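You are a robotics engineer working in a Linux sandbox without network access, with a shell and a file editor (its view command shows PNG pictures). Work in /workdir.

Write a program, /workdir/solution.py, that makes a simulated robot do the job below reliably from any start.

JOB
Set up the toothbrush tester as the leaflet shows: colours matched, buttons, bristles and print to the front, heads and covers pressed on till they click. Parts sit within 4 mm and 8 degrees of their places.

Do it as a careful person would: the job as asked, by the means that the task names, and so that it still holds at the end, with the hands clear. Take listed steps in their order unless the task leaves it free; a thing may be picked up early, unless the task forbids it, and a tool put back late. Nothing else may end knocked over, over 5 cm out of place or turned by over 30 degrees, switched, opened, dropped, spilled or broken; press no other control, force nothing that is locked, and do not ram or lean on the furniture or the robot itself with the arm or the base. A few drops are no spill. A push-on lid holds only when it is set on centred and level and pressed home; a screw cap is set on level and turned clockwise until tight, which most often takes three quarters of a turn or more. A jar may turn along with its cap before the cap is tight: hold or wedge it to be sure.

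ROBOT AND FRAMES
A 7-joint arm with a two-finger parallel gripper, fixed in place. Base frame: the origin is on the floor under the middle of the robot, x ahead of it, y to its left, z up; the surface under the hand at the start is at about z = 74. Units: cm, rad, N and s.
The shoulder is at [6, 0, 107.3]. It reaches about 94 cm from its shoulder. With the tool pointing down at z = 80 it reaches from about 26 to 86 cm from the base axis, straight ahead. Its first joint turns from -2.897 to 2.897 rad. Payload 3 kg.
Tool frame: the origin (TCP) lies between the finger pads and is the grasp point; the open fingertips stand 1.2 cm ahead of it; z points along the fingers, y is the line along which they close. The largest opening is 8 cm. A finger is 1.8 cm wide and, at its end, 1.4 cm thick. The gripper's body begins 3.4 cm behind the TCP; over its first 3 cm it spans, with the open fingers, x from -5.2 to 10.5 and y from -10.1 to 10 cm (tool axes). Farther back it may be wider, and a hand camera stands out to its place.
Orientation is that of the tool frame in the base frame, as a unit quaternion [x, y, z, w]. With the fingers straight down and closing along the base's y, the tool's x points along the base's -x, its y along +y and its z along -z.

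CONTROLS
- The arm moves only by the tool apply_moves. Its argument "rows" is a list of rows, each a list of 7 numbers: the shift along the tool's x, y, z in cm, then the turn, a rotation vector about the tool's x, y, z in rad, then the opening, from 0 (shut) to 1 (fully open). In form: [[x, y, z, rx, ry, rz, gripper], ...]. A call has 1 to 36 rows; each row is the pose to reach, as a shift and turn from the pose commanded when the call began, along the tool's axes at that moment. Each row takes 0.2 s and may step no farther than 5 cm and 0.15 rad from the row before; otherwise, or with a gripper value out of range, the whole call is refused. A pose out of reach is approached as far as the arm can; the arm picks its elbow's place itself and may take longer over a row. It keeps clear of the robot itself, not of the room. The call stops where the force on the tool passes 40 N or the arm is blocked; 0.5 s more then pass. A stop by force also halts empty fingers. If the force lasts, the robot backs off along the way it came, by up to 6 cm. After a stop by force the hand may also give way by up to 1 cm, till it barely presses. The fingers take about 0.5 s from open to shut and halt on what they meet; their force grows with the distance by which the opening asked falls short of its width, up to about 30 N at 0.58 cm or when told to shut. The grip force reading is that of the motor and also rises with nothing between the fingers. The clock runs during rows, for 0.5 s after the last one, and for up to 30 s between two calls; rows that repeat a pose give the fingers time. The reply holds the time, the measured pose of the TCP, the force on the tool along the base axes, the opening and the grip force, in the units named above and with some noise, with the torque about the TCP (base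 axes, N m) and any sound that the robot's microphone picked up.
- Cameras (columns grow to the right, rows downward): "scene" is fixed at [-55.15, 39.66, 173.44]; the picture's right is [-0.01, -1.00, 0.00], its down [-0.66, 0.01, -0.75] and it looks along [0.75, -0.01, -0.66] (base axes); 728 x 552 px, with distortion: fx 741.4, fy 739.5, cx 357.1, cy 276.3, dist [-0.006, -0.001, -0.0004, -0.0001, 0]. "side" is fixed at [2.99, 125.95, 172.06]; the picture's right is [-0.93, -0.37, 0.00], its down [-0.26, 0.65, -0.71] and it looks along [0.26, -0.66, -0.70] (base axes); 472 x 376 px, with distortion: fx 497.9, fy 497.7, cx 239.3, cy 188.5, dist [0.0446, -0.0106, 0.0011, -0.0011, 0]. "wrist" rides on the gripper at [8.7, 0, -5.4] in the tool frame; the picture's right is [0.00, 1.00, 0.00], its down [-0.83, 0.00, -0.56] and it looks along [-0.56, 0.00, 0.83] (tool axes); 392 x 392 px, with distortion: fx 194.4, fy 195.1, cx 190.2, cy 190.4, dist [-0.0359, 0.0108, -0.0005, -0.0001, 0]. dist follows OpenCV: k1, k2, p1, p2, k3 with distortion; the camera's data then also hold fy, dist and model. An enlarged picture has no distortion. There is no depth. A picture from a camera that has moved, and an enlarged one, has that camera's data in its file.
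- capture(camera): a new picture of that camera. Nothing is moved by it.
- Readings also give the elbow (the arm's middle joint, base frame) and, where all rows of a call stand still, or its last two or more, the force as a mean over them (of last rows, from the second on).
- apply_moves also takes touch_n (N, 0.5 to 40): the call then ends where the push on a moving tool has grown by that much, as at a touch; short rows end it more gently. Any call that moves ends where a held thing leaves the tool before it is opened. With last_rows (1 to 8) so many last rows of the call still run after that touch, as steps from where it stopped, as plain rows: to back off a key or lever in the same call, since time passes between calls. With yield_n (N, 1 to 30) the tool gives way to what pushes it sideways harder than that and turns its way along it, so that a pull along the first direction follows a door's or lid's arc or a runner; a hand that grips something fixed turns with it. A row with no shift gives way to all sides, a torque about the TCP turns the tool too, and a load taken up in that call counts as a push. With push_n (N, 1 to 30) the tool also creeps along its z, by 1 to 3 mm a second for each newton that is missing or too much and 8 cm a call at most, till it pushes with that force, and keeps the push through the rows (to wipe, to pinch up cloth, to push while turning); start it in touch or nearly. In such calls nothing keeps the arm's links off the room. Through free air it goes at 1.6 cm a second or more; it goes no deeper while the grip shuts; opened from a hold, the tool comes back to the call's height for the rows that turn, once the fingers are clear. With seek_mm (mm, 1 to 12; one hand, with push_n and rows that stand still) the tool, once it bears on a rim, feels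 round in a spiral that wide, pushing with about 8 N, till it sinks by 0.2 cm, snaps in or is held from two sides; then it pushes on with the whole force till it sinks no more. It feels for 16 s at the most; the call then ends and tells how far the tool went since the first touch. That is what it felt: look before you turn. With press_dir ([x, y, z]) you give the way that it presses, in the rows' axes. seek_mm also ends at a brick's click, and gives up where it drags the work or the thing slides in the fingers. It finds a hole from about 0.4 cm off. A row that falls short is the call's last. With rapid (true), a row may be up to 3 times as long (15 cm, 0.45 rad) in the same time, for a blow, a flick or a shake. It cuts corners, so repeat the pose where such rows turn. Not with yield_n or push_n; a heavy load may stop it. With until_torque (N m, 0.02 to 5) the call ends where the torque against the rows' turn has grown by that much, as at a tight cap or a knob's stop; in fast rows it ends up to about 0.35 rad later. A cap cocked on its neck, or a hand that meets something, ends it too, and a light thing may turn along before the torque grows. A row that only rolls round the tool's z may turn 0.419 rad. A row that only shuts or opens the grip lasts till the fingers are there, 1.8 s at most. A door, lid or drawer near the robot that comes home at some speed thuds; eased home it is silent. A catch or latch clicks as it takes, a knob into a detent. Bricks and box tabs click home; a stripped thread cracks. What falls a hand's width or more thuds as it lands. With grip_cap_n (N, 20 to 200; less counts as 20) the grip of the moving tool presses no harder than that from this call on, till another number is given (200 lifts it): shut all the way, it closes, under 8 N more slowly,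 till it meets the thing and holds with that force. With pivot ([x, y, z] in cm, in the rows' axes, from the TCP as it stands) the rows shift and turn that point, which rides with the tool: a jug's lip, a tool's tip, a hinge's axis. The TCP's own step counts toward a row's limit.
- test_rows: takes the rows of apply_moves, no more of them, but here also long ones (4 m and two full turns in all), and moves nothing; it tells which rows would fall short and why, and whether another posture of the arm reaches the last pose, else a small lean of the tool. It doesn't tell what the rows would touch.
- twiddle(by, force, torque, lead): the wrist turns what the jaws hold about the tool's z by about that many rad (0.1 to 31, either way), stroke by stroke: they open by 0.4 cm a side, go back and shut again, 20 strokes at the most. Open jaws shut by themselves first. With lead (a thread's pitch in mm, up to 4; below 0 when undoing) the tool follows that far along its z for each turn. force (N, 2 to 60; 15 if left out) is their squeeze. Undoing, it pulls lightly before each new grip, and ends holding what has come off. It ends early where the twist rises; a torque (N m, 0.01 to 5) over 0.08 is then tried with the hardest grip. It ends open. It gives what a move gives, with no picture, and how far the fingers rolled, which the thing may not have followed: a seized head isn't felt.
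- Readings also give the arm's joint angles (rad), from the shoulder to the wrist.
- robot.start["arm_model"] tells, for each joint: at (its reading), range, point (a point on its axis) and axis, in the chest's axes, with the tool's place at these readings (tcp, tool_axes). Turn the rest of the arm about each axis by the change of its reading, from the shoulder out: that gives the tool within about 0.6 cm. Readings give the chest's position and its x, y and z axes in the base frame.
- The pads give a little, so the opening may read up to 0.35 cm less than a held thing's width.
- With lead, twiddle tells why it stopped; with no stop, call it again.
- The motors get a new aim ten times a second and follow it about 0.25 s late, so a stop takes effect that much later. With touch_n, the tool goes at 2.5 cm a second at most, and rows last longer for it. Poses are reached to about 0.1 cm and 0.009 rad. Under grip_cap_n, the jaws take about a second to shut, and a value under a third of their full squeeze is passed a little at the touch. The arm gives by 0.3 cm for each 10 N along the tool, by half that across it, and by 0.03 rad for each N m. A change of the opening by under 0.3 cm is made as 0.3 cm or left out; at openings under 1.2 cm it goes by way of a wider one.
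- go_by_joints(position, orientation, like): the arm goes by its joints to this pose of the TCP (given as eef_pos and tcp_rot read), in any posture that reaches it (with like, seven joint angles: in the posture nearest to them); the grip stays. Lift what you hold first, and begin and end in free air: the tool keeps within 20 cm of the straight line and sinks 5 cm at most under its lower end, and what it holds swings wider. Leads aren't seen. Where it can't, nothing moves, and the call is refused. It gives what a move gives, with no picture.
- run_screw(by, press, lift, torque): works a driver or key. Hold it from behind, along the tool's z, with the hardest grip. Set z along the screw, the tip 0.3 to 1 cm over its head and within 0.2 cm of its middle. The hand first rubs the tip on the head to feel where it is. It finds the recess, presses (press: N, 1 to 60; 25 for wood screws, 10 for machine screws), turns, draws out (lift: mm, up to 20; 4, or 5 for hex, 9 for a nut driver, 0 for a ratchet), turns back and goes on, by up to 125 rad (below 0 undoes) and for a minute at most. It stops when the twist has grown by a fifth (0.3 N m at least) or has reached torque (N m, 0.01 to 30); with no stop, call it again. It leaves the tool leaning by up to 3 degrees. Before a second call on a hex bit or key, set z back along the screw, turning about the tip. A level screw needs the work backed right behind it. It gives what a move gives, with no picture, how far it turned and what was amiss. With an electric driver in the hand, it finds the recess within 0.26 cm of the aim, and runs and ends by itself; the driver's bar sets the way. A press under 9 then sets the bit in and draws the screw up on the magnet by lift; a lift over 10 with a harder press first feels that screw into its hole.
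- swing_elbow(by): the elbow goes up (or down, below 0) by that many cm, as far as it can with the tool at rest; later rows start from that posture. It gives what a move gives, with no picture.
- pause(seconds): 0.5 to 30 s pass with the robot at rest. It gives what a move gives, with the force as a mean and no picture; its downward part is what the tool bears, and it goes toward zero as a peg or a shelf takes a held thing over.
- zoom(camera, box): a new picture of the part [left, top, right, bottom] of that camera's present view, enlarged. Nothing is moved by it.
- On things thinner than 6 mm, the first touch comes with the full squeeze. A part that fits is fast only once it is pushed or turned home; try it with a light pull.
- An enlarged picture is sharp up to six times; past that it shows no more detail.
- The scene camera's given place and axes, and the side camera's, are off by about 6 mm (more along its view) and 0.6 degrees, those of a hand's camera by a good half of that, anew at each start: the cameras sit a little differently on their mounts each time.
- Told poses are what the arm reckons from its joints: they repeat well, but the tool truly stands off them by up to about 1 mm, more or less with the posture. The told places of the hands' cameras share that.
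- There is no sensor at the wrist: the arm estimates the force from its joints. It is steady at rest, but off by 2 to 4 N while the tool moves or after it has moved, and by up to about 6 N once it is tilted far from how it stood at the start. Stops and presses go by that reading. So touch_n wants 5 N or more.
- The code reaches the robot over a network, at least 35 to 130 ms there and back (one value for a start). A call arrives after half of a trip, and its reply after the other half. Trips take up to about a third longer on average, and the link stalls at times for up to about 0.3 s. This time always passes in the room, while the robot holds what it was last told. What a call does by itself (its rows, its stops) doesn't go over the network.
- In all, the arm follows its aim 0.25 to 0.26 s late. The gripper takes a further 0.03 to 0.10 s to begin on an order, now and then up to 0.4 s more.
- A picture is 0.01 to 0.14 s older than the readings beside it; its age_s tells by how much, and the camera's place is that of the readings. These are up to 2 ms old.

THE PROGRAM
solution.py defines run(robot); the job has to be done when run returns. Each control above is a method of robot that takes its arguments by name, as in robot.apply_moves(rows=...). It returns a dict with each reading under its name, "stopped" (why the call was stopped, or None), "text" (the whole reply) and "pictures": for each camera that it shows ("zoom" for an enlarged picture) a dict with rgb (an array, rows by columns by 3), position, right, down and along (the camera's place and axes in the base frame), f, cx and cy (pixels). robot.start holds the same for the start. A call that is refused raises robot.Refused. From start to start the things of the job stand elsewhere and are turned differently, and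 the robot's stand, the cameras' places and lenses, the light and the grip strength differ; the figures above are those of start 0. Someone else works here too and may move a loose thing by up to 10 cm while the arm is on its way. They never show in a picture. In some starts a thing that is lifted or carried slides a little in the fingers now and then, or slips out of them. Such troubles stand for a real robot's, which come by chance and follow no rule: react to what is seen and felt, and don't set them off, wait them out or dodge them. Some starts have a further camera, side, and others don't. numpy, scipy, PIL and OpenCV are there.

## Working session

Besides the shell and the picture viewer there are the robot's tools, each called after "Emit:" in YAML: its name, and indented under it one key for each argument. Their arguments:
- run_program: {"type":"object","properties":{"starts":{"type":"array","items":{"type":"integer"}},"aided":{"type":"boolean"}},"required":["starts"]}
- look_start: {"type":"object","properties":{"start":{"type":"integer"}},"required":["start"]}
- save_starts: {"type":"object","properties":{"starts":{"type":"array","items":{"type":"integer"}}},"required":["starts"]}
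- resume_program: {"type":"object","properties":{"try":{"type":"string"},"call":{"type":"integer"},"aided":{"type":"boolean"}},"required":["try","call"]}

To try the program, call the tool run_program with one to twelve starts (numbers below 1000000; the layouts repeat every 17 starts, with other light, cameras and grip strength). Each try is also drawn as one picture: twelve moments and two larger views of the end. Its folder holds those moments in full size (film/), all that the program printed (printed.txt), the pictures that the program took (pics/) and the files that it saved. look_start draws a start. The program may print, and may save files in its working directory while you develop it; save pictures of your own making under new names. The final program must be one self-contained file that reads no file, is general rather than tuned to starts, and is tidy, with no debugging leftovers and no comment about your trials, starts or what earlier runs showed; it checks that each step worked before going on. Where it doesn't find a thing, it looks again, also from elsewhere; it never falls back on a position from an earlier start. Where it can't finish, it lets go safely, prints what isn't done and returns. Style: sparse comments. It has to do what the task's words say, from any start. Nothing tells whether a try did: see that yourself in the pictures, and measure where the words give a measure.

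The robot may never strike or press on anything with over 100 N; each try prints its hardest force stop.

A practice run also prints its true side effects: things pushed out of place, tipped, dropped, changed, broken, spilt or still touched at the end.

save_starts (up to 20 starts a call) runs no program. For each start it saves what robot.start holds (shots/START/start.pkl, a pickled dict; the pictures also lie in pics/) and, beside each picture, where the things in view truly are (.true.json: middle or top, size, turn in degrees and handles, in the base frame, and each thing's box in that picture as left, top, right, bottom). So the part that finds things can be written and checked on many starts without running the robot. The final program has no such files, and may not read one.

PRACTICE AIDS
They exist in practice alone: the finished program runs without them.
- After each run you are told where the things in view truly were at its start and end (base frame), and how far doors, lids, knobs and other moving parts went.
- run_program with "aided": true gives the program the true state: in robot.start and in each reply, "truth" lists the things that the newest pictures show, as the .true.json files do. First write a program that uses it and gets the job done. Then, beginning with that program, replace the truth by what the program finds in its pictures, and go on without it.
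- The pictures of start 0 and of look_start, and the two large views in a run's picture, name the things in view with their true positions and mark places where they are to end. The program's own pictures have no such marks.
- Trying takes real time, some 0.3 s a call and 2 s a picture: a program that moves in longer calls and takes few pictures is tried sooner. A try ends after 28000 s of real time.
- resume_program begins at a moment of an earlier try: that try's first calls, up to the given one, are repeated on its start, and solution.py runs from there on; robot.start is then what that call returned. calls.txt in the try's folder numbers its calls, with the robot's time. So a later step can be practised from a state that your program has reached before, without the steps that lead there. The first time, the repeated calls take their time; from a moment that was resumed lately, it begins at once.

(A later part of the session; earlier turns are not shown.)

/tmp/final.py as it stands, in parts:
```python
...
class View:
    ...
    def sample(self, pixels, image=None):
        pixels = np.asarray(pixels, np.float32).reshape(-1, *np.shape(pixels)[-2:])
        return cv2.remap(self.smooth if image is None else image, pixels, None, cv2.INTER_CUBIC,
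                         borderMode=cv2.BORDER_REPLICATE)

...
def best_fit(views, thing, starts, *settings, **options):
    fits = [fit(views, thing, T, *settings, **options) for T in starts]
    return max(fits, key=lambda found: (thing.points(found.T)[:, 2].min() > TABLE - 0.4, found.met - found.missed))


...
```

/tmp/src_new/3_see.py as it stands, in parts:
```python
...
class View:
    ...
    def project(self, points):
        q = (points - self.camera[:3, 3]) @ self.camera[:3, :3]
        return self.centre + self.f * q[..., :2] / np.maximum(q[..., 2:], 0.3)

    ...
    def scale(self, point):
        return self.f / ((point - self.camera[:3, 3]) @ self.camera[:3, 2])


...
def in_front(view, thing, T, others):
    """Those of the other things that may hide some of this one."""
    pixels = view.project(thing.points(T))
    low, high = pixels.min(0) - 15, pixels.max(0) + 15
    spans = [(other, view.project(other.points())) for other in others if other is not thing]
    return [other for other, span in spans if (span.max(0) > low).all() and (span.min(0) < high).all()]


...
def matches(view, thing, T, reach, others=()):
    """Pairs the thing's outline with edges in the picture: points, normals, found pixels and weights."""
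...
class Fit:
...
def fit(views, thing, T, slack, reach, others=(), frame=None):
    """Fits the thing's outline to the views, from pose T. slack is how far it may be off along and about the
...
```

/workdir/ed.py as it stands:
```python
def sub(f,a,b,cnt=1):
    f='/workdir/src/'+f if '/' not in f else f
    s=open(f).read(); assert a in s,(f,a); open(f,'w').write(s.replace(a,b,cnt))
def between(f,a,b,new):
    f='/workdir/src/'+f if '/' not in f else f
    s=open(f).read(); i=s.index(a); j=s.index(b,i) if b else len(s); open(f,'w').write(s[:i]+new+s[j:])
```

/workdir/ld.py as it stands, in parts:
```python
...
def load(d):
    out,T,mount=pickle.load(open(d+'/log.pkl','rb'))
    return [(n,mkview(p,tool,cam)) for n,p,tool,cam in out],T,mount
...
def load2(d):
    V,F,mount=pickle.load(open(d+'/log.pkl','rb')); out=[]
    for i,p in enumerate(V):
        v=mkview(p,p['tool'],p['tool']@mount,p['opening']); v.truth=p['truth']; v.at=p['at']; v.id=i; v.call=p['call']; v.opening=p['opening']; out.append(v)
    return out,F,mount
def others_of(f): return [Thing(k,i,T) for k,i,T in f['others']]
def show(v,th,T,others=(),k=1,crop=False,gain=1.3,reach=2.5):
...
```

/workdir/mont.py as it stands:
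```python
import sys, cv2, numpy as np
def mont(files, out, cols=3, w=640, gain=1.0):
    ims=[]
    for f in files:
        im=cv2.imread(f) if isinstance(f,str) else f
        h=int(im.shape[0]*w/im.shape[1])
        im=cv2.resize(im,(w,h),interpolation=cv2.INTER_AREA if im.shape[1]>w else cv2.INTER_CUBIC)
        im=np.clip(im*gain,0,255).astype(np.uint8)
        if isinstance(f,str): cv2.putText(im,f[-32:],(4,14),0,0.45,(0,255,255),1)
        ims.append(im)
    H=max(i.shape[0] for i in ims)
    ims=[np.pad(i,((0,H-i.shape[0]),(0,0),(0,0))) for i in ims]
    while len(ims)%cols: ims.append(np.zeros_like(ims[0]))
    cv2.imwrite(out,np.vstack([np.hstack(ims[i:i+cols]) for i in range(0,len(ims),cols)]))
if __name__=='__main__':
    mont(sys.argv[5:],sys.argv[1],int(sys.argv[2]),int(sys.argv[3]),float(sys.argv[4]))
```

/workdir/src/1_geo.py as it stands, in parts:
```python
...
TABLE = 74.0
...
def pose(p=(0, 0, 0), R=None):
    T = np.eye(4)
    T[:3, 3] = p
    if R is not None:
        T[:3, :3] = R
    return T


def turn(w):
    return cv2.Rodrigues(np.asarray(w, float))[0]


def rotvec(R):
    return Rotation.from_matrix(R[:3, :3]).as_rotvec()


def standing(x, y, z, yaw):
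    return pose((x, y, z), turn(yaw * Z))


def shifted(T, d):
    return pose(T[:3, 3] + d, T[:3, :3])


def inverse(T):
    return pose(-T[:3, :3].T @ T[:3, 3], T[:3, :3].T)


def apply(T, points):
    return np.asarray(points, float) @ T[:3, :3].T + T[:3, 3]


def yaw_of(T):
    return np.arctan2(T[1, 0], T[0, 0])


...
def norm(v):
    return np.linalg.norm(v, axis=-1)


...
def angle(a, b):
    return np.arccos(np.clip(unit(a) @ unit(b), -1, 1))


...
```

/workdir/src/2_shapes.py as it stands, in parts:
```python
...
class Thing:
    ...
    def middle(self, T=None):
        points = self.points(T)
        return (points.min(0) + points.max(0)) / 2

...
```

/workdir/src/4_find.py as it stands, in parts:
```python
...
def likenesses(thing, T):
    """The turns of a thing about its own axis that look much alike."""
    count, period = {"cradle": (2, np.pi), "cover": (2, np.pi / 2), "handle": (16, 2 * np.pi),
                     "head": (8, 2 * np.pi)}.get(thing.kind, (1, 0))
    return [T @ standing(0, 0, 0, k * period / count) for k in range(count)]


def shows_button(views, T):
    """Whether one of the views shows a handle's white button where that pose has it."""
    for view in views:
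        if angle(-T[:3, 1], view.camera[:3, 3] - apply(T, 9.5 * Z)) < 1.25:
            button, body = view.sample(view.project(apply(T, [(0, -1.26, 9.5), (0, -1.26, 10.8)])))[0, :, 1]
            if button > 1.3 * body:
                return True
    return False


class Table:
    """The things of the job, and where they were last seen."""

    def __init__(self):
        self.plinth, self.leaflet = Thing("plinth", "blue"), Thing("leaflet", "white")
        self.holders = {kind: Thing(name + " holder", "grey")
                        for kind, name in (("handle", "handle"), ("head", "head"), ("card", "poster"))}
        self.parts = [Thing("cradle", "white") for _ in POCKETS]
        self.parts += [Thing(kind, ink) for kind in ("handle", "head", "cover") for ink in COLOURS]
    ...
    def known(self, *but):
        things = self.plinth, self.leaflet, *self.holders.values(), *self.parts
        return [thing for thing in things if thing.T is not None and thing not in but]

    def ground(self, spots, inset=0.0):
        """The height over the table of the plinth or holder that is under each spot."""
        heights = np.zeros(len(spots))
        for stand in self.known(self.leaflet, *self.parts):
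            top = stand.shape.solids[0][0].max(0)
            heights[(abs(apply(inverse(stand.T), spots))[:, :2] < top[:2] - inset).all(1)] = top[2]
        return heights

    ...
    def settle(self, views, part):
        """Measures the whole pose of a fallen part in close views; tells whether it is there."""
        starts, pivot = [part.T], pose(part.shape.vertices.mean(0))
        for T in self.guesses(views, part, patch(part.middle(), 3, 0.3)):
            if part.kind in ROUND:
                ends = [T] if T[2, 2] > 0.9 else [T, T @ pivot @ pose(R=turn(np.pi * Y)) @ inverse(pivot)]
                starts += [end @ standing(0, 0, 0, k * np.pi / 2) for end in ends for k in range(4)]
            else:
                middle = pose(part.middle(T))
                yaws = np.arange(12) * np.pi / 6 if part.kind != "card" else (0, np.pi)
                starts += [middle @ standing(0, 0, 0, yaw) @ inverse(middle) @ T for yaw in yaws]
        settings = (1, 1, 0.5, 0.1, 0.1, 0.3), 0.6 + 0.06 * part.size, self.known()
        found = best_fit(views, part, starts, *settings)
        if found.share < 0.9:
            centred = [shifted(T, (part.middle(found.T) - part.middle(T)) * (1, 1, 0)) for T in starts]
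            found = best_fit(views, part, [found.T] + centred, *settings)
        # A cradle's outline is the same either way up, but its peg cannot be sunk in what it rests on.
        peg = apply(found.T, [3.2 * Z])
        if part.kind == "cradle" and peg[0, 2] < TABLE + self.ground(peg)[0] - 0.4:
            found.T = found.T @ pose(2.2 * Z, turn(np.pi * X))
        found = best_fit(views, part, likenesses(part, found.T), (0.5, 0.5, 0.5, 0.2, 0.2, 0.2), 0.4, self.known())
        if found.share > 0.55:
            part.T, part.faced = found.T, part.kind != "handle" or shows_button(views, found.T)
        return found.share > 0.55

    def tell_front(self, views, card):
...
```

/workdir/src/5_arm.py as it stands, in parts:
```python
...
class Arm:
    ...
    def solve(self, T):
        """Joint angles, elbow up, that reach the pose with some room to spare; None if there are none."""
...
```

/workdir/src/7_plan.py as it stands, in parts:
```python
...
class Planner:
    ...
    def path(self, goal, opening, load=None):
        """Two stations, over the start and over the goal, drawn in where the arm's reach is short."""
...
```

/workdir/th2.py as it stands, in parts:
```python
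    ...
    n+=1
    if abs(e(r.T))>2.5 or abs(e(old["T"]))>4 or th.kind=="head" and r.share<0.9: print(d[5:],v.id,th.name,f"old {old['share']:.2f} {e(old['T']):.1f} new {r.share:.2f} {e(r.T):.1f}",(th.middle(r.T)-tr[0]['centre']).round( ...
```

```bash
cd /workdir; cp -r src src_old10; cat > /tmp/e.py <<'E'
import sys; sys.path.insert(0,'/workdir')
from ed import *
between('3_see.py','def fit(views','def fit_held','''def fit(views, thing, T, slack, reach, others=(), frame=None):
    """Fits the thing's outline to the views, from pose T. slack is how far it may be off along and about the
    axes of frame (by default the room's axes at its middle), and reach how far its edges may be. Several views
    may each be a little off sideways, as the arm's error differs with its posture."""
    frame = pose(thing.middle(T)) if frame is None else frame
    local = inverse(frame) @ T
    scales = [max(view.scale(thing.middle(T)), 0) for view in views]
    wobble = [0.06 * (len(views) > 1)] * 2 * len(views)
    prior = 1 / np.maximum([*slack, 0.2 + 0.01 * min(scales), *wobble], 1e-5) ** 2
    screens = [in_front(view, thing, T, others) for view in views]
    x = np.zeros(len(prior))

    def seen_in(k):
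        return shifted(T, views[k].camera[:3, :2] @ x[7 + 2 * k:9 + 2 * k])

    for share in (1, 1, 0.6, 0.35, 0.2, 0.1, 0, 0):
        spans = [np.clip(share * reach * scale, 2 + 0.03 * scale, 70) for scale in scales]
        pairs = [matches(view, thing, seen_in(k), spans[k], screens[k]) for k, view in enumerate(views)]
        for _ in range(4):
            H, g, met = np.diag(prior), -prior * x, []
            for k, (view, (points, normals, found, clear)) in enumerate(zip(views, pairs)):
                world = apply(seen_in(k), points)
                pixels = view.project(world)
                miss = ((found - pixels) * normals).sum(1) - x[6]
                depth = (world - view.camera[:3, 3]) @ view.camera[:3, 2]
                pull = np.c_[view.f * normals, -((pixels - view.centre) * normals).sum(1)] / depth[:, None]
                sideways = np.kron(np.eye(len(views))[k], pull[:, :2])
                pull = pull @ view.camera[:3, :3].T @ frame[:3, :3]
                J = np.c_[pull, np.cross(apply(inverse(frame), world) - x[:3], pull), np.ones(len(miss)), sideways]
                weight = 0.25 * clear / (1 + (miss / (0.35 * spans[k])) ** 2) ** 2 / max(1, 0.2 * spans[k]) ** 2
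                H += J.T @ (J * weight[:, None])
                g += J.T @ (miss * weight)
                met.append((clear > 0.3) & (abs(miss) < 1.0 + 0.012 * scales[k]))
            x += np.linalg.solve(H, g)
            T = frame @ pose(x[:3], turn(x[3:6])) @ local
    met = np.concatenate(met)
    return Fit(T, int(met.sum()), int((~met).sum()))


''')
E
python /tmp/e.py; cat > /tmp/a.py <<'E'
import sys; sys.path.insert(0,'/workdir')
from ld import *
import time
V,F,m=load2('runs/034_start325')
fs=[f for f in F if f['views']==[76,77,78]]
th=Thing('head','teal',fs[0]['T0'])
t=Table(); t.known=lambda *b:[o for o in others_of(fs[0])]; t.parts=[]; t.ground=lambda s,i=0:np.zeros(len(s))
t0=time.time(); print(t.settle([V[i] for i in (76,77,78)],th),time.time()-t0, th.T, th.middle(), th.points()[:,2].min())
for k in range(8):
    r=fit([V[i] for i in (76,77,78)],th,th.T@standing(0,0,0,k*np.pi/4),(0.5,0.5,0.5,0.2,0.2,0.2),0.4,others_of(fs[0]))
    print(k,round(r.share,2),r.met,r.missed,-r.T[:3,1],th.points(r.T)[:,2].min())
E
python /tmp/a.py; grep -h -A6 "^MOUNT .* \(head\|cover\)" runs/03[01]*/out.txt >/dev/null; for k in head cover; do awk -v k=$k '/^MOUNT/{m=($0~k)} m&&/push/{print $2,$NF}' runs/03[014]*/out.txt runs/025*/out.txt | sort -k2 -n | awk '{a[NR]=$0} END{print NR,a[1],a[2],a[3],a[4],"..",a[int(NR/2)],"..",a[NR-1],a[NR]}'; done
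```

```text
True 2.6413278579711914 [[-0.008 -0.668  0.744 19.002]
 [-0.018  0.744  0.668 21.615]
 [-1.    -0.008 -0.018 74.824]
 [ 0.     0.     0.     1.   ]] [21.61  23.767 74.814] 74.08380406223303
0 0.98 297 6 [ 0.668 -0.744  0.009] 74.08703630093284
1 0.89 257 31 [ 0.435 -0.508 -0.744] 73.64257738721442
2 0.8 227 56 [-0.029  0.013 -1.   ] 73.80184796295475
3 0.78 223 64 [-0.52   0.569 -0.637] 73.75493874585133
4 0.85 246 44 [-0.667  0.745 -0.004] 74.0901832648274
5 0.7 235 99 [-0.385  0.443  0.81 ] 74.07414312601082
6 0.73 246 92 [0.026 0.004 1.   ] 74.130561604181
7 0.73 245 92 [ 0.482 -0.527  0.7  ] 74.07345504692299
102 False -2.36 True -0.05 True -0.04 True -0.04 .. True 0.03 .. True 0.08 True 0.10
99 True -0.11 True -0.11 True -0.10 True -0.10 .. True -0.06 .. True 0.03 True 0.03
```

```bash
cd /workdir; cat > /tmp/e.py <<'E'
import sys; sys.path.insert(0,'/workdir')
from ed import *
sub('4_find.py','''        if found.share > 0.55:
            part.T, part.faced = found.T, part.kind != "handle" or shows_button(views, found.T)
        return found.share > 0.55
''','''        if found.share <= 0.6:
            return False
        lowest = min(part.points(found.T), key=lambda point: point[2])
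        sunk = TABLE + self.ground(lowest[None])[0] - lowest[2]
        part.T = shifted(found.T, sunk * (abs(sunk) < 0.4) * Z)
        part.faced = part.kind != "handle" or shows_button(views, found.T)
        return True
''')
E
python /tmp/e.py; cat > rg.py <<'E'
# replay of close examinations: python rg.py RUNDIR...
from ld import *
import sys,time
for d in sys.argv[1:]:
    if not os.path.exists(d+'/log.pkl'): continue
    try: V,F,m=load2(d)
    except Exception as e: print(d,'old'); continue
    n=0
    for i,f in enumerate(F):
        if tuple(f['slack'])!=(1,1,0.2,0.02,0.02,0.1) or f['kind']=='card': continue
        n+=1
        if n>5: break
        old=[g for g in F if g['views']==f['views']]; old=max(old[-{'cradle':2,'cover':2,'handle':16,'head':8}[f['kind']]:],key=lambda g:g['share'])
        th=Thing(f['kind'],f['ink'],f['T0']); O=others_of(f); t=Table(); t.parts=[o for o in O if o.kind in ('cradle','handle','head','cover','card')]+[th]
        for o in O:
            if o.kind=='plinth': t.plinth=o
            if o.kind=='leaflet': t.leaflet=o
            if 'holder' in o.kind: t.holders[o.kind.split()[0].replace('poster','card')]=o
        vs=[V[k] for k in f['views']]; shares=[]; b0=best_fit
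        def bf(*a,**k): r=b0(*a,**k); shares.append(r.share); return r
        import ld; ld.best_fit=bf; ok=t.settle(vs,th); ld.best_fit=b0
        c=[x for k,ink,x in vs[-1].truth if (k,ink)==(th.kind,th.ink)]
        def err(T):
            if not c: return '?'
            mm=apply(T,(th.shape.vertices.min(0)+th.shape.vertices.max(0))/2); x=min(c,key=lambda x:norm(x['centre']-mm)); per={'cradle':np.pi,'cover':np.pi/2}.get(th.kind,2*np.pi)
            return f"{(mm-x['centre']).round(2)} t{np.degrees(angle(T[:3,2],Z)):.0f}/{x['tilt']}"
        print(d[5:],th.name,f"old {old['share']:.2f}",err(old['T']),f'| new {ok} {shares[-1]:.2f}',err(th.T),f"d{np.degrees(norm(rotvec(inverse(old['T'])@th.T))):.0f}",flush=True)
E
export OMP_NUM_THREADS=1 OPENBLAS_NUM_THREADS=1; (timeout 560 python rg.py runs/023* runs/025* runs/030* > /tmp/a.txt 2>&1 & timeout 560 python rg.py runs/024* runs/034* runs/031* > /tmp/b.txt 2>&1; wait); cat /tmp/a.txt /tmp/b.txt | sed 's/  */ /g; s/_start/ /' | awk '{split($0,a,"|"); print}' | cut -c1-150 > /tmp/c.txt; wc -l /tmp/c.txt; awk '{n=split($0,a," "); d=substr(a[n],2)+0; if (d>6 || $0~/False/ || $0~/new True 0\.[0-7]/) print}' /tmp/c.txt
```

```text
84 /tmp/c.txt
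023 201 teal cover old 0.81 [-0.03 0.08 -0.01] t2/0 | new True 0.93 [0. 0.08 0.06] t0/0 d90
023 210 cradle old 0.17 [-2.7 -8.58 0.37] t4/0 | new False 0.16 [-2.46 -8.46 -0. ] t0/0 d87
023 213 pink cover old 0.54 [ 1.01 -1.03 0.09] t92/90 | new True 0.95 [ 0.03 -0.08 0.15] t90/90 d179
023 213 pink cover old 0.00 [ 1.03 -1.1 -2.85] t0/90 | new True 0.94 [ 0.03 -0.07 0.14] t90/90 d179
023 215 cradle old 0.21 [3.6 3.21 0.73] t19/0 | new False 0.21 [4.38 3.96 0. ] t0/0 d19
023 215 pink cover old 0.97 [ 0.01 -0.05 0.09] t179/180 | new True 0.99 [ 0.02 -0.04 0.05] t180/180 d90
025 239 black cover old 0.87 [-0.01 0.08 0.05] t0/0 | new True 0.95 [-0.01 0.07 0.06] t0/0 d90
025 246 teal handle old 0.93 [ 0.05 -0.03 0.01] t0/0 | new True 0.92 [ 0.05 -0.03 0. ] t0/0 d90
025 246 pink handle old 0.91 [ 0.03 -0.06 0.01] t0/0 | new True 0.97 [ 0.04 -0.06 0. ] t0/0 d92
025 246 black handle old 0.91 [ 0.07 -0.05 0.04] t0/0 | new True 0.88 [ 0.08 -0.05 0. ] t0/0 d89
025 249 black cover old 0.83 [0.03 0.02 0.1 ] t0/0 | new True 0.94 [0.01 0.01 0.06] t0/0 d180
030 302 pink head old 0.29 [ 27.08 -16.76 76.98] t6/94 | new False 0.32 [ 27.07 -15.8 77.96] t0/94 d130
030 302 pink head old 0.25 [ 27.22 -16.71 76.79] t7/94 | new False 0.27 [ 27.48 -16.43 76.76] t0/94 d42
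030 302 pink head old 0.29 [ 26.96 -16.75 76.83] t8/94 | new False 0.28 [ 26.22 -15.74 74.84] t74/94 d154
030 302 pink head old 0.27 [ 27.11 -16.78 76.87] t6/94 | new False 0.29 [ 27.07 -15.8 77.96] t0/94 d130
030 304 cradle old 0.00 [-1.29 8.52 -0.04] t1/0 | new False 0.00 [-1.41 8.43 0. ] t0/0 d1
030 304 pink cover old 0.97 [0.02 0.01 0.1 ] t0/0 | new True 0.98 [0.02 0.02 0.05] t0/0 d90
024 222 cradle old 0.23 [-0.95 -2.28 1.38] t97/0 | new False 0.28 [ 0.13 -0.66 -0.07] t155/0 d104
024 222 cradle old 0.98 [-0.04 -0. 0.03] t0/0 | new False 0.27 [-0.89 0.44 0. ] t0/0 d91
024 222 pink head old 0.30 [ -3.53 -16.74 -1.43] t2/0 | new False 0.30 [ -3.14 -16.19 -1.25] t0/0 d64
024 223 cradle old 0.62 [ 0.08 0.04 -0.62] t148/11 | new True 0.63 [-0.25 0.31 -0.18] t21/11 d180
024 223 cradle old 0.90 [-0.16 0.22 -0.92] t168/11 | new True 1.00 [-0.02 0.07 0.04] t11/11 d180
024 226 cradle old 0.65 [-0.52 -0.47 -1.62] t90/0 | new False 0.40 [ 0.62 -0.09 0.8 ] t90/0 d86
024 226 cradle old 0.85 [ 0.04 0.07 -0.87] t179/0 | new True 1.00 [0.05 0.08 0. ] t0/0 d179
024 226 teal handle old 0.88 [-0. 0.07 0.12] t90/90 | new True 0.90 [-0.01 0.06 0.04] t90/90 d88
024 228 teal handle old 0.93 [-0. -0.02 0.1 ] t0/0 | new True 0.95 [ 0.01 -0.02 0.1 ] t0/0 d115
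024 228 teal handle old 0.91 [-0.03 0.02 0.01] t90/90 | new True 0.85 [-0.02 0. -0.06] t90/90 d52
024 228 teal head old 0.33 [-18.81 -8.89 2. ] t2/107 | new False 0.32 [-18.07 -8.72 2.05] t0/107 d161bash:  1114 Killed                     timeout 560 python rg.py runs/024* runs/034* runs/031* > /tmp/b.txt 2>&1
```

```bash
cd /workdir; sed -i 's|t{np.degrees(angle(T\[:3,2\],Z)):.0f}/{x\[.tilt.\]}"|t{np.degrees(angle(T[:3,2],Z)):.0f}/{x['"'"'tilt'"'"']} y{np.degrees(wrap(yaw_of(T)-np.radians(x['"'"'yaw'"'"']),per)):.0f} fz{-T[2,1]:.1f}"|; s/or f\[.kind.\]==.card.: continue/or f["kind"] not in os.environ.get("K","cradle handle head cover"): continue/; s/,flush=True)/,"faced" if th.faced else "UNFACED",flush=True)/' rg.py; export OMP_NUM_THREADS=1 OPENBLAS_NUM_THREADS=1; export K="handle head"; (for d in runs/023* runs/025_start246 runs/030_start30[1-4]; do timeout 200 python rg.py $d; done > /tmp/a.txt 2>&1 & for d in runs/024* runs/034_start331; do timeout 200 python rg.py $d; done > /tmp/b.txt 2>&1; wait); cat /tmp/a.txt /tmp/b.txt | sed 's/  */ /g; s/_start/ /' | grep -v False | cut -c1-170
```

```text
025 246 teal handle old 0.93 [ 0.05 -0.03 0.01] t0/0 y91 fz-0.0 | new True 0.92 [ 0.05 -0.03 0. ] t0/0 y1 fz0.0 d90 faced
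025 246 pink handle old 0.91 [ 0.03 -0.06 0.01] t0/0 y91 fz-0.0 | new True 0.97 [ 0.04 -0.06 0. ] t0/0 y-0 fz0.0 d92 faced
025 246 black handle old 0.91 [ 0.07 -0.05 0.04] t0/0 y90 fz-0.0 | new True 0.88 [ 0.08 -0.05 0. ] t0/0 y2 fz0.0 d89 faced
024 221 pink handle old 0.96 [ 0. -0.03 0.01] t0/0 y-0 fz0.0 | new True 0.96 [-0. -0.03 0.04] t0/0 y-0 fz0.0 d0 faced
024 221 black head old 0.89 [ 0.04 0. -0.03] t1/0 y1 fz0.0 | new True 0.90 [ 0.04 -0.02 -0.04] t1/0 y0 fz0.0 d1 faced
024 222 black handle old 0.80 [-0.03 0.01 -0. ] t0/0 y1 fz0.0 | new True 0.81 [-0.02 0.02 -0.05] t0/0 y0 fz0.0 d0 faced
024 222 pink head old 0.93 [ 0.06 0.05 -0.02] t0/0 y-0 fz0.0 | new True 0.97 [ 0.08 0.07 -0.04] t0/0 y0 fz-0.0 d1 faced
024 223 black handle old 0.77 [-0.08 -0.01 0.05] t0/0 y1 fz-0.0 | new True 0.79 [-0.08 -0.03 0.04] t0/0 y0 fz-0.0 d1 faced
024 223 teal head old 0.98 [0.05 0.02 0.31] t88/88 y-178 fz0.9 | new True 0.99 [-0.04 0.05 0.16] t88/88 y2 fz-0.9 d177 faced
024 223 teal head old 0.71 [-0.07 0.03 0.14] t87/88 y0 fz-1.0 | new True 0.94 [-0.05 0.05 0.1 ] t87/88 y0 fz-1.0 d0 faced
024 224 teal handle old 0.95 [0.01 0.04 0.02] t0/0 y1 fz0.0 | new True 0.94 [0.01 0.04 0.02] t0/0 y0 fz0.0 d1 faced
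024 224 teal head old 0.95 [-0.03 0.02 0.03] t90/91 y-81 fz-0.1 | new True 0.97 [-0.02 0.04 0. ] t90/91 y-84 fz-0.1 d0 faced
024 224 teal head old 0.94 [-0.01 0.08 -0.05] t91/91 y-23 fz-0.0 | new True 0.97 [-0.01 0.08 -0. ] t90/91 y-81 fz-0.0 d3 faced
024 225 pink handle old 0.90 [-0.09 0.02 0.07] t0/0 y1 fz0.0 | new True 0.97 [-0.07 0.03 0.03] t0/0 y0 fz-0.0 d1 faced
024 225 black head old 0.85 [-0.05 0.05 -0.11] t1/0 y-0 fz0.0 | new True 0.88 [-0.05 0.04 -0.04] t1/0 y0 fz0.0 d0 faced
024 226 teal handle old 0.88 [-0. 0.07 0.12] t90/90 y43 fz-0.0 | new True 0.90 [-0.01 0.06 0.04] t90/90 y-0 fz-1.0 d88 UNFACED
024 226 teal handle old 0.93 [-0.06 0.12 0.19] t0/0 y86 fz0.0 | new True 0.93 [-0.06 0.12 0. ] t0/0 y1 fz0.0 d86 faced
024 226 black handle old 0.92 [-0.06 0.08 0.17] t0/0 y137 fz-0.0 | new True 0.91 [-0.06 0.08 0. ] t0/0 y0 fz0.0 d137 faced
024 226 pink head old 0.89 [0.06 0.16 0.13] t91/91 y47 fz0.0 | new True 0.94 [ 0.07 0.14 -0.02] t91/91 y50 fz0.0 d0 faced
024 226 pink head old 0.97 [0.01 0.12 0.16] t86/86 y-0 fz-0.8 | new True 0.96 [-0. 0.1 0.1] t86/86 y-0 fz-0.8 d0 faced
024 227 teal handle old 0.84 [-0.07 0. 0.05] t0/0 y-1 fz-0.0 | new True 0.93 [-0.05 -0.01 0.02] t0/0 y-0 fz-0.0 d1 faced
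024 227 black head old 0.95 [-0.01 0.06 -0.09] t94/94 y0 fz1.0 | new True 0.98 [-0.03 0.05 -0.05] t94/94 y0 fz1.0 d0 faced
024 227 black head old 0.98 [-0.03 0.06 -0.03] t94/94 y0 fz1.0 | new True 0.98 [-0.03 0.06 -0.06] t94/94 y0 fz1.0 d0 faced
024 227 black head old 0.98 [-0. 0.07 -0.06] t94/94 y0 fz1.0 | new True 0.99 [-0.02 0.07 -0.05] t94/94 y0 fz1.0 d0 faced
024 227 black head old 0.98 [-0.03 0.07 -0.05] t94/94 y0 fz1.0 | new True 0.98 [-0.04 0.07 -0.05] t94/94 y0 fz1.0 d0 faced
024 228 teal handle old 0.93 [-0. -0.02 0.1 ] t0/0 y-114 fz-0.0 | new True 0.95 [ 0.01 -0.02 0.1 ] t0/0 y0 fz-0.0 d115 faced
024 228 teal handle old 0.91 [-0.03 0.02 0.01] t90/90 y180 fz-0.4 | new True 0.85 [-0.02 0. -0.06] t90/90 y0 fz0.4 d52 faced
024 228 teal head old 0.96 [ 0.02 -0.03 0.01] t107/107 y0 fz0.9 | new True 0.96 [ 0.01 -0.04 -0.02] t106/107 y0 fz0.9 d0 faced
024 228 teal head old 0.88 [-0.01 -0.02 0.07] t87/88 y-0 fz-1.0 | new True 0.88 [-0.02 -0.03 0.12] t87/88 y-0 fz-1.0 d0 faced
034 331 teal handle old 0.92 [-0.02 0.05 -0.01] t0/0 y84 fz0.0 | new True 0.90 [-0.02 0.04 0. ] t0/0 y-1 fz0.0 d85 faced
034 331 pink handle old 0.99 [-0.04 0.03 0.05] t0/0 y69 fz0.0 | new True 0.99 [-0.04 0.04 0. ] t0/0 y0 fz0.0 d69 faced
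034 331 black handle old 0.95 [-0. 0.03 0.02] t90/90 y-1 fz-0.4 | new True 0.93 [ 0.01 0.02 -0.04] t90/90 y179 fz0.5 d174 UNFACED
034 331 black handle old 0.80 [ 0. 0.05 -0.08] t0/0 y10 fz-0.0 | new True 0.82 [-0.02 0.03 0. ] t0/0 y145 fz0.0 d135 UNFACED
034 331 black handle old 0.81 [ 0.02 0.04 -0.03] t0/0 y-8 fz-0.0 | new True 0.82 [0.01 0.03 0. ] t0/0 y82 fz-0.0 d90 faced
```

```bash
cd /workdir; grep -n -A40 "black handle slipped" runs/034_start331/out.txt | cut -c1-170; cat > /tmp/a.py <<'E'
import sys; sys.path.insert(0,'/workdir')
from ld import *
V,F,m=load2('runs/034_start331')
fs=[f for f in F if tuple(f['slack'])==(1,1,0.2,0.02,0.02,0.1) and f['kind']=='handle' and f['ink']=='black']
rows=[]
for f in fs:
    th=Thing('handle','black',f['T']); vs=[V[k] for k in f['views']]
    g=[x for x in F if x['views']==f['views']][-1]; T=g['T']
    rs=[fit(vs,th,T0,(0.5,0.5,0.5,0.2,0.2,0.2),0.4,others_of(f)) for T0 in likenesses(th,T)]
    print([(int(np.degrees(yaw_of(r.T))),r.met,r.missed,int(shows_button(vs,r.T))) for r in rs], [t['yaw'] for k,i,t in vs[-1].truth if (k,i)==('handle','black')])
    b=max(rs,key=lambda r:r.met-r.missed)
    rows.append(np.hstack([show(v,th,b.T,others_of(f),crop=True) for v in vs]))
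cv2.imwrite('v/a.png',np.vstack(rows))
E
python /tmp/a.py
```

```text
37:the black handle slipped out
38-SURVEY call 105
39-   !! black toothbrush handle [31.8, 32.3, 79.6] 1.0 -> [32.1, 29.4, 75.4] 8.0 tilt 90 uv [  6.9 -18.    1.4]
40-  stock black handle err [-0.38  1.81 -0.04] yaw -173.0 tilt 90.0/90; teal cover err [-0.07  0.79  0.05] yaw -13.3 tilt 0.0/0 share 1.00 v30
41-TAKE cradle call 124 t 257.7
42-  examined err [ 0.03 -0.11  0.09] yaw 0.6 tilt 0.9/0 up [ 0.02 -0.    1.  ] uv [-30.8  21.3   1.7] share 1.00 v32
43-  sight cradle True err [ 0.07 -0.04  0.09] yaw 0.4 tilt 0.9/0 share 1.00 v33
44-  grasp [ 1.37 -0.    2.32] yaw 180 lean 0.55 opening 4.72 share 1.00 v33
45-  held True op 4.72 slip [0.02 0.   0.05] [ 0.02  0.07 -0.03] err [0.08 0.05 0.03] yaw 0.3 tilt 0.8/0 share 0.91 v34
46-MOUNT cradle call 139 t 298.8
47-  held True op 4.72 slip [-0.02  0.    0.09] [ 0.06 -0.15 -0.07] err [-0.04  0.05  0.16] yaw 0.2 tilt 0.3/3 share 1.00 v35
48-  sight plinth True err [0.   0.05 0.08] yaw -0.0 tilt 0.0/0 share 0.95 v36
49-  held True op 4.72 slip [-0.04  0.    0.12] [-0.01 -0.32 -0.03] err [0.01 0.05 0.13] yaw -0.2 tilt 0.3/3 share 1.00 v37
50-  sight plinth True err [0.03 0.05 0.11] yaw 0.0 tilt 0.0/0 share 0.90 v38
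51-   [149] {'touch_n': 11} uv [ 1.4 -1.1  4.8] F [-0.1, -0.6, 0.5] op 4.72 in row 14: TOUCH 
52-  push True F [-0.1 -0.6  0.5] short 0.05 
53-  sight cradle True err [ 0.05  0.02 -0.02] yaw -0.0 tilt 0.0/0 share 1.00 v39
54-  CONFIRMED cradle err [ 0.05  0.02 -0.02] yaw -0.0 tilt 0.0/0 share 1.00 v39
55-TAKE cradle call 153 t 326.0
56-  sight cradle True err [-0.01  0.01 -0.  ] yaw 0.2 tilt 0.0/0 share 0.97 v40
57-  grasp [0.   0.02 2.2 ] yaw 90 lean 0.00 opening 3.92 share 0.97 v40
58-  held True op 3.92 slip [-0.01  0.   -0.01] [-0.15 -0.23  0.07] err [ 0.02 -0.05  0.04] yaw 0.1 tilt 0.2/0 share 0.89 v41
59-MOUNT cradle call 163 t 347.5
60-  held True op 3.92 slip [ 0.01 -0.    0.17] [-0.21  0.1  -0.05] err [-0.01 -0.04  0.01] yaw 0.2 tilt 0.6/1 share 1.00 v42
61-  sight plinth True err [0.01 0.03 0.15] yaw 0.2 tilt 0.0/0 share 0.83 v43
62-  held True op 3.92 slip [0.   0.   0.17] [-0.16  0.07 -0.07] err [-0.01 -0.   -0.03] yaw 0.2 tilt 0.1/0 share 1.00 v44
63-  sight plinth True err [-0.03  0.01  0.15] yaw 0.1 tilt 0.0/0 share 0.98 v45
64-   [173] {'touch_n': 11} uv [ 7.8 -1.2  4.7] F [1.0, 0.7, 1.9] op 3.92 in row 14: TOUCH 
65-  push True F [1.  0.7 1.9] short 0.01 
66-  sight cradle True err [ 0.01 -0.01  0.01] yaw -0.3 tilt 0.1/0 share 1.00 v46
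67-  CONFIRMED cradle err [ 0.01 -0.01  0.01] yaw -0.3 tilt 0.1/0 share 1.00 v46
68-TAKE teal handle call 177 t 368.3
69-  examined err [-0.02  0.05 -0.01] yaw -0.2 tilt 0.1/0 up [-0. -0.  1.] uv [-18.  -11.8   7.4] share 0.92 v49
70-  sight teal handle True err [ 0.    0.05 -0.01] yaw -0.7 tilt 0.1/0 share 0.95 v50
71-  grasp [ 0.   -0.02 11.99] yaw -90 lean 0.00 opening 2.33 share 0.95 v50
72-  held True op 2.33 slip [-0.01 -0.   -0.02] [ 0.32  0.   -0.03] err [-0.02 -0.04 -0.05] yaw -0.3 tilt 0.4/0 share 0.99 v51
73-MOUNT teal handle call 195 t 405.3
74-  held True op 2.33 slip [-0.01 -0.   -0.02] [0.49 0.04 0.01] err [ 0.05 -0.01 -0.  ] yaw 0.4 tilt 0.2/0 share 1.00 v52
75-  sight cradle True err [0.02 0.01 0.  ] yaw -0.0 tilt 0.0/0 share 1.00 v53
76-  held True op 2.33 slip [-0.01  0.   -0.02] [0.39 0.12 0.11] err [ 0.01 -0.05  0.02] yaw -0.2 tilt 0.2/0 share 1.00 v54
77-  sight cradle True err [ 0.03 -0.    0.  ] yaw 0.0 tilt 0.0/0 share 1.00 v55
[(5, 386, 32, 0), (6, 388, 32, 0), (7, 366, 14, 0), (7, 366, 14, 0), (7, 366, 14, 0), (7, 366, 14, 0), (7, 366, 14, 0), (7, 366, 14, 0), (7, 366, 14, 0), (-179, 366, 14, 0), (-172, 390, 29, 0), (-172, 388, 31, 0), (-172, 408, 103, 0), (-172, 410, 105, 0), (-172, 406, 110, 0), (-172, 414, 96, 0)] [8.0]
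[(120, 227, 43, 0), (143, 227, 43, 0), (165, 227, 43, 0), (-171, 227, 43, 0), (-149, 227, 43, 0), (-135, 241, 49, 1), (-101, 242, 74, 0), (-90, 244, 72, 0), (-60, 244, 73, 0), (-45, 251, 84, 0), (-21, 239, 76, 0), (0, 258, 58, 0), (32, 229, 61, 0), (53, 227, 43, 0), (75, 227, 43, 0), (98, 227, 43, 0)] [-145.0]
[(111, 225, 45, 0), (133, 225, 45, 0), (156, 225, 45, 0), (178, 225, 45, 0), (-158, 225, 45, 0), (-134, 237, 54, 1), (-112, 250, 66, 0), (-94, 247, 69, 0), (-67, 242, 74, 0), (-44, 254, 82, 0), (-22, 241, 76, 0), (0, 241, 76, 0), (23, 239, 77, 0), (43, 225, 45, 0), (66, 225, 45, 0), (88, 225, 45, 0)] [143.0]
[(-112, 240, 25, 0), (-98, 254, 30, 1), (-66, 255, 55, 0), (-44, 261, 48, 0), (-20, 260, 68, 0), (0, 254, 56, 0), (34, 254, 58, 0), (45, 260, 51, 0), (68, 247, 38, 0), (90, 240, 25, 0), (112, 240, 25, 0), (135, 240, 25, 0), (157, 240, 25, 0), (-179, 240, 25, 0), (-157, 240, 25, 0), (-134, 240, 25, 0)] [-99.0]
```

View /workdir/v/a.png

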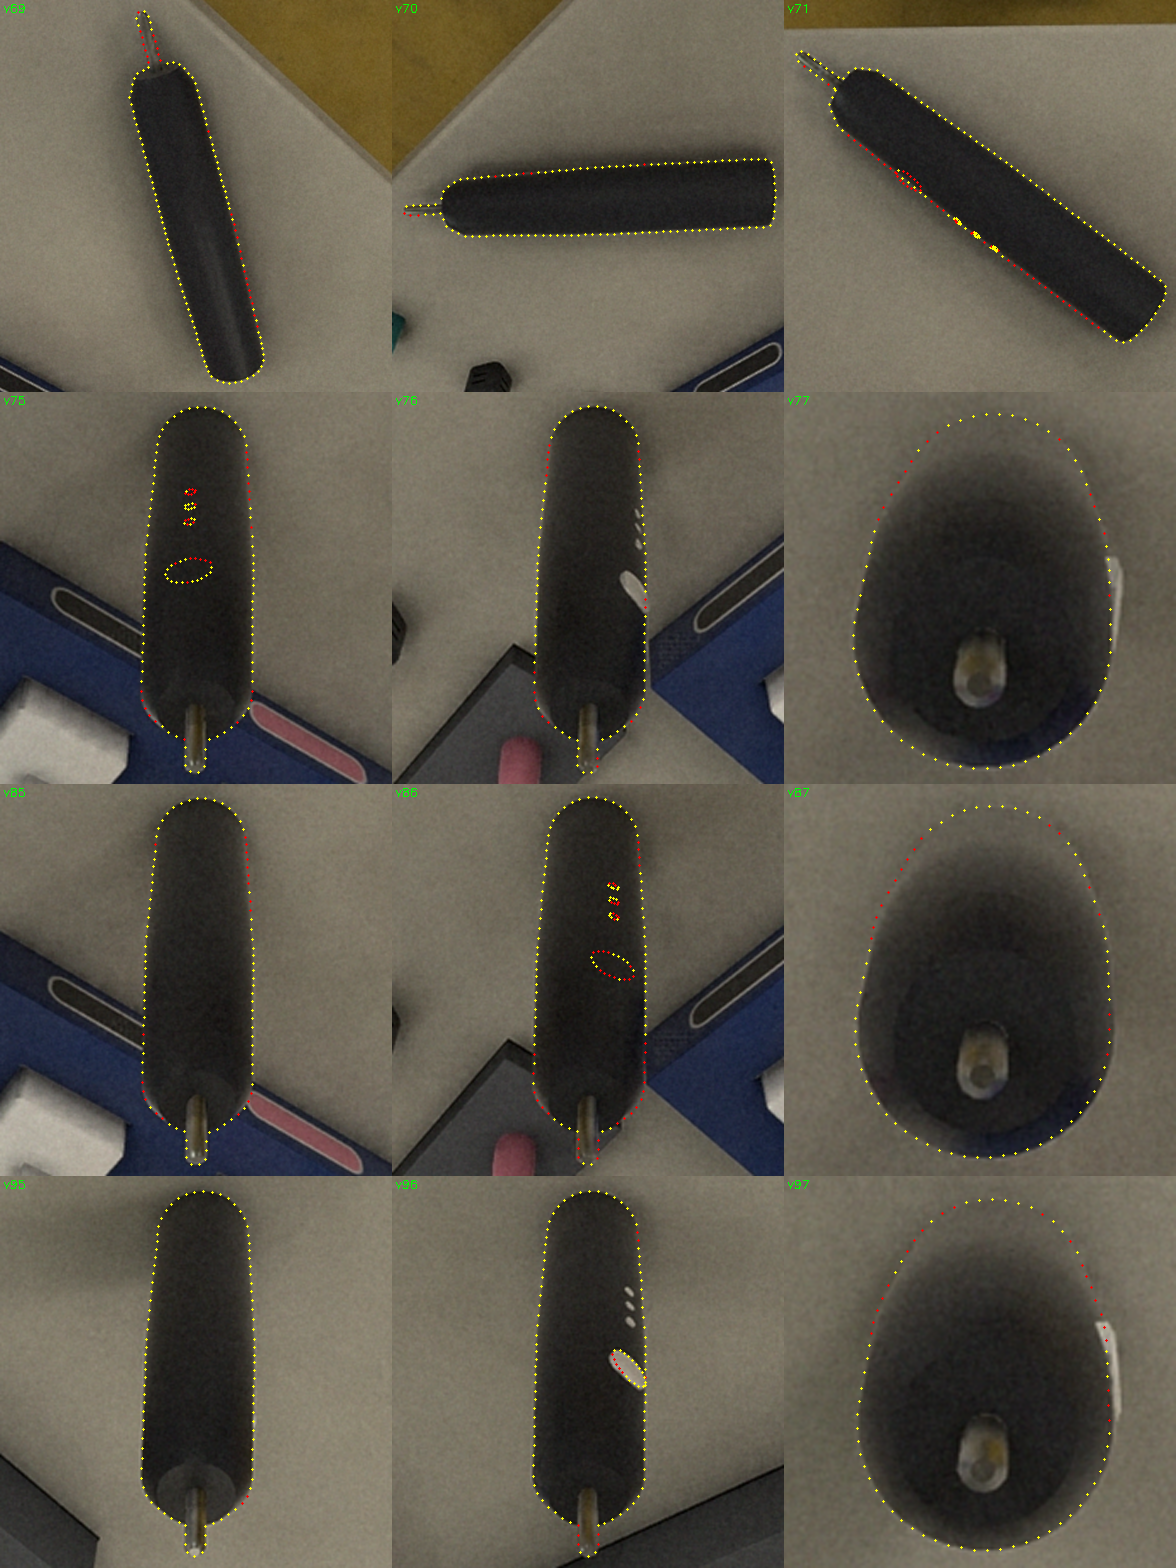

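```bash
cd /workdir; cat > /tmp/e.py <<'E'
import sys; sys.path.insert(0,'/workdir')
from ed import *
between('4_find.py','def shows_button','class Table','''def button_angle(view, T):
    return angle(-T[:3, 1], view.camera[:3, 3] - apply(T, 9.5 * Z))


def shows_button(views, T):
    """Whether one of the views shows a handle's white button where that pose has it."""
    for view in views:
        button, body = view.sample(view.project(apply(T, [(0, -1.26, 9.5), (0, -1.26, 10.8)])))[0].min(1)
        if button_angle(view, T) < 1.25 and button > 1.3 * body + 15:
            return True
    return False


''')
sub('4_find.py','''        found = best_fit(views, part, likenesses(part, found.T), (0.5, 0.5, 0.5, 0.2, 0.2, 0.2), 0.4, self.known())
''','''        starts = likenesses(part, found.T)
        if part.kind == "handle":
            unseen = max(starts, key=lambda T: min(button_angle(view, T) for view in views))
            starts = [T for T in starts if shows_button(views, T)] or [unseen]
        found = best_fit(views, part, starts, (0.5, 0.5, 0.5, 0.2, 0.2, 0.2), 0.4, self.known())
''')
E
python /tmp/e.py; export OMP_NUM_THREADS=1 OPENBLAS_NUM_THREADS=1; export K="handle"; (for d in runs/023* runs/025_start246 runs/034_start331; do timeout 200 python rg.py $d; done > /tmp/a.txt 2>&1 & for d in runs/024* ; do timeout 200 python rg.py $d; done > /tmp/b.txt 2>&1; wait); cat /tmp/a.txt /tmp/b.txt | sed 's/  */ /g; s/_start/ /; s/old.*|//' | cut -c1-170
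```

```text
025 246 teal handle  new True 0.92 [ 0.05 -0.03 0. ] t0/0 y1 fz0.0 d90 faced
025 246 pink handle  new True 0.97 [ 0.04 -0.06 0. ] t0/0 y-0 fz0.0 d92 faced
025 246 black handle  new True 0.88 [ 0.08 -0.05 0. ] t0/0 y2 fz0.0 d89 faced
034 331 teal handle  new True 0.90 [-0.02 0.04 0. ] t0/0 y-1 fz0.0 d85 faced
034 331 pink handle  new True 0.87 [-0.03 0.04 0. ] t0/0 y-21 fz0.0 d90 faced
034 331 black handle  new True 0.96 [ 0.01 0.03 -0.05] t90/90 y-0 fz-1.0 d66 UNFACED
034 331 black handle  new True 0.83 [-0.02 0.04 0. ] t0/0 y11 fz-0.0 d1 faced
034 331 black handle  new True 0.83 [0.01 0.04 0. ] t0/0 y-12 fz-0.0 d4 UNFACED
024 221 pink handle  new True 0.83 [-0. -0.03 0.04] t0/0 y10 fz0.0 d10 faced
024 222 black handle  new True 0.81 [-0.02 0.02 -0.05] t0/0 y0 fz0.0 d0 faced
024 223 black handle  new True 0.79 [-0.08 -0.03 0.04] t0/0 y0 fz-0.0 d1 faced
024 224 teal handle  new True 0.94 [0.01 0.04 0.02] t0/0 y0 fz0.0 d1 faced
024 225 pink handle  new True 0.97 [-0.07 0.03 0.03] t0/0 y0 fz-0.0 d1 faced
024 226 teal handle  new True 0.90 [-0.01 0.06 0.04] t90/90 y-0 fz-1.0 d88 UNFACED
024 226 teal handle  new True 0.93 [-0.06 0.12 0. ] t0/0 y1 fz0.0 d86 faced
024 226 black handle  new True 0.91 [-0.06 0.08 0. ] t0/0 y0 fz0.0 d137 faced
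024 227 teal handle  new True 0.93 [-0.05 -0.01 0.02] t0/0 y-0 fz-0.0 d1 faced
024 228 teal handle  new True 0.95 [ 0.01 -0.02 0.1 ] t0/0 y0 fz-0.0 d115 faced
024 228 teal handle  new True 0.85 [-0.02 0. -0.06] t90/90 y0 fz0.4 d52 faced
```

```bash
cd /workdir; cat > /tmp/e.py <<'E'
import sys; sys.path.insert(0,'/workdir')
from ed import *
sub('4_find.py','''            starts = [T for T in starts if shows_button(views, T)] or [unseen]
''','''            starts = [T @ standing(0, 0, 0, spin) for T in starts if shows_button(views, T)
                      for spin in (0, -0.2, 0.2, -0.4, 0.4)] or [unseen]
''')
E
python /tmp/e.py; sed -i 's/if n>5: break/if n>6: break/' rg.py; export OMP_NUM_THREADS=1 OPENBLAS_NUM_THREADS=1; export K="handle"; (for d in runs/025_start246 runs/034_start331; do timeout 200 python rg.py $d; done > /tmp/a.txt 2>&1 & for d in runs/024* ; do timeout 200 python rg.py $d; done > /tmp/b.txt 2>&1; wait); cat /tmp/a.txt /tmp/b.txt | sed 's/  */ /g; s/_start/ /; s/old.*|//; s/\[.*\]//' | cut -c1-170
```

```text
025 246 teal handle  new True 0.92  t0/0 y1 fz0.0 d90 faced
025 246 pink handle  new True 0.97  t0/0 y-0 fz0.0 d92 faced
025 246 black handle  new True 0.88  t0/0 y2 fz0.0 d89 faced
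034 331 teal handle  new True 0.90  t0/0 y-1 fz0.0 d85 faced
034 331 pink handle  new True 0.99  t0/0 y0 fz0.0 d69 UNFACED
034 331 black handle  new True 0.96  t90/90 y-0 fz-1.0 d66 UNFACED
034 331 black handle  new True 0.83  t0/0 y11 fz-0.0 d1 faced
034 331 black handle  new True 0.83  t0/0 y-12 fz-0.0 d4 UNFACED
034 331 black handle  new True 0.89  t0/0 y6 fz0.0 d176 faced
024 221 pink handle  new True 0.96  t0/0 y-0 fz0.0 d0 UNFACED
024 222 black handle  new True 0.82  t0/0 y1 fz0.0 d0 faced
024 223 black handle  new True 0.81  t0/0 y0 fz-0.0 d1 faced
024 224 teal handle  new True 0.95  t0/0 y1 fz0.0 d0 faced
024 225 pink handle  new True 0.97  t0/0 y0 fz-0.0 d1 faced
024 226 teal handle  new True 0.90  t90/90 y-0 fz-1.0 d88 UNFACED
024 226 teal handle  new True 0.93  t0/0 y1 fz0.0 d86 faced
024 226 black handle  new True 0.91  t0/0 y0 fz0.0 d137 faced
024 227 teal handle  new True 0.93  t0/0 y-0 fz-0.0 d1 faced
024 228 teal handle  new True 0.95  t0/0 y0 fz-0.0 d114 faced
024 228 teal handle  new True 0.85  t90/90 y0 fz0.5 d52 faced
```

```bash
cd /workdir; cat > /tmp/a.py <<'E'
import sys; sys.path.insert(0,'/workdir')
from ld import *
for d in ('runs/034_start331','runs/024_start221','runs/025_start246','runs/024_start225','runs/024_start228'):
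  V,F,m=load2(d)
  for f in F:
    if tuple(f['slack'])==(1,1,0.2,0.02,0.02,0.1) and f['kind']=='handle':
        vs=[V[k] for k in f['views']]; t=[t for k,i,t in vs[-1].truth if (k,i)==('handle',f['ink'])][0]
        if t['tilt']>5: continue
        g=[x for x in F if x['views']==f['views']][-1]; T=standing(*g['T'][:3,3],np.radians(t['yaw']))
        print(d[5:],f['ink'],[(round(button_angle(v,T),2),*v.sample(v.project(apply(T, [(0, -1.26, 9.5), (0, -1.26, 10.8)])))[0].round().astype(int).tolist()) for v in vs if button_angle(v,T)<1.45])
E
python /tmp/a.py
```

```text
034_start331 teal [(np.float64(1.03), [120, 115, 103], [21, 71, 69]), (np.float64(1.3), [125, 119, 108], [39, 75, 71]), (np.float64(1.44), [130, 125, 115], [54, 80, 76])]
034_start331 pink [(np.float64(1.02), [105, 102, 92], [104, 61, 63]), (np.float64(1.39), [122, 117, 106], [96, 72, 68])]
034_start331 black [(np.float64(1.25), [96, 92, 80], [20, 19, 20])]
034_start331 black []
034_start331 black [(np.float64(1.18), [116, 110, 98], [31, 29, 27])]
024_start221 pink [(np.float64(1.3), [114, 110, 100], [109, 70, 72]), (np.float64(1.06), [106, 103, 93], [105, 62, 66])]
025_start246 teal [(np.float64(1.07), [127, 127, 114], [21, 78, 75]), (np.float64(1.26), [140, 141, 127], [44, 89, 84]), (np.float64(1.45), [145, 148, 136], [82, 105, 98])]
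025_start246 pink [(np.float64(1.13), [124, 124, 111], [123, 75, 78]), (np.float64(1.16), [122, 120, 106], [123, 75, 78]), (np.float64(1.44), [155, 150, 139], [134, 92, 94])]
025_start246 black [(np.float64(1.06), [119, 119, 107], [21, 21, 19]), (np.float64(1.28), [128, 126, 113], [46, 45, 38]), (np.float64(1.45), [164, 164, 149], [90, 90, 81])]
024_start225 pink [(np.float64(0.98), [116, 115, 111], [114, 70, 79]), (np.float64(1.45), [133, 131, 127], [121, 96, 100])]
024_start228 teal [(np.float64(1.35), [140, 138, 126], [52, 83, 78]), (np.float64(1.0), [132, 130, 115], [29, 81, 77])]
```

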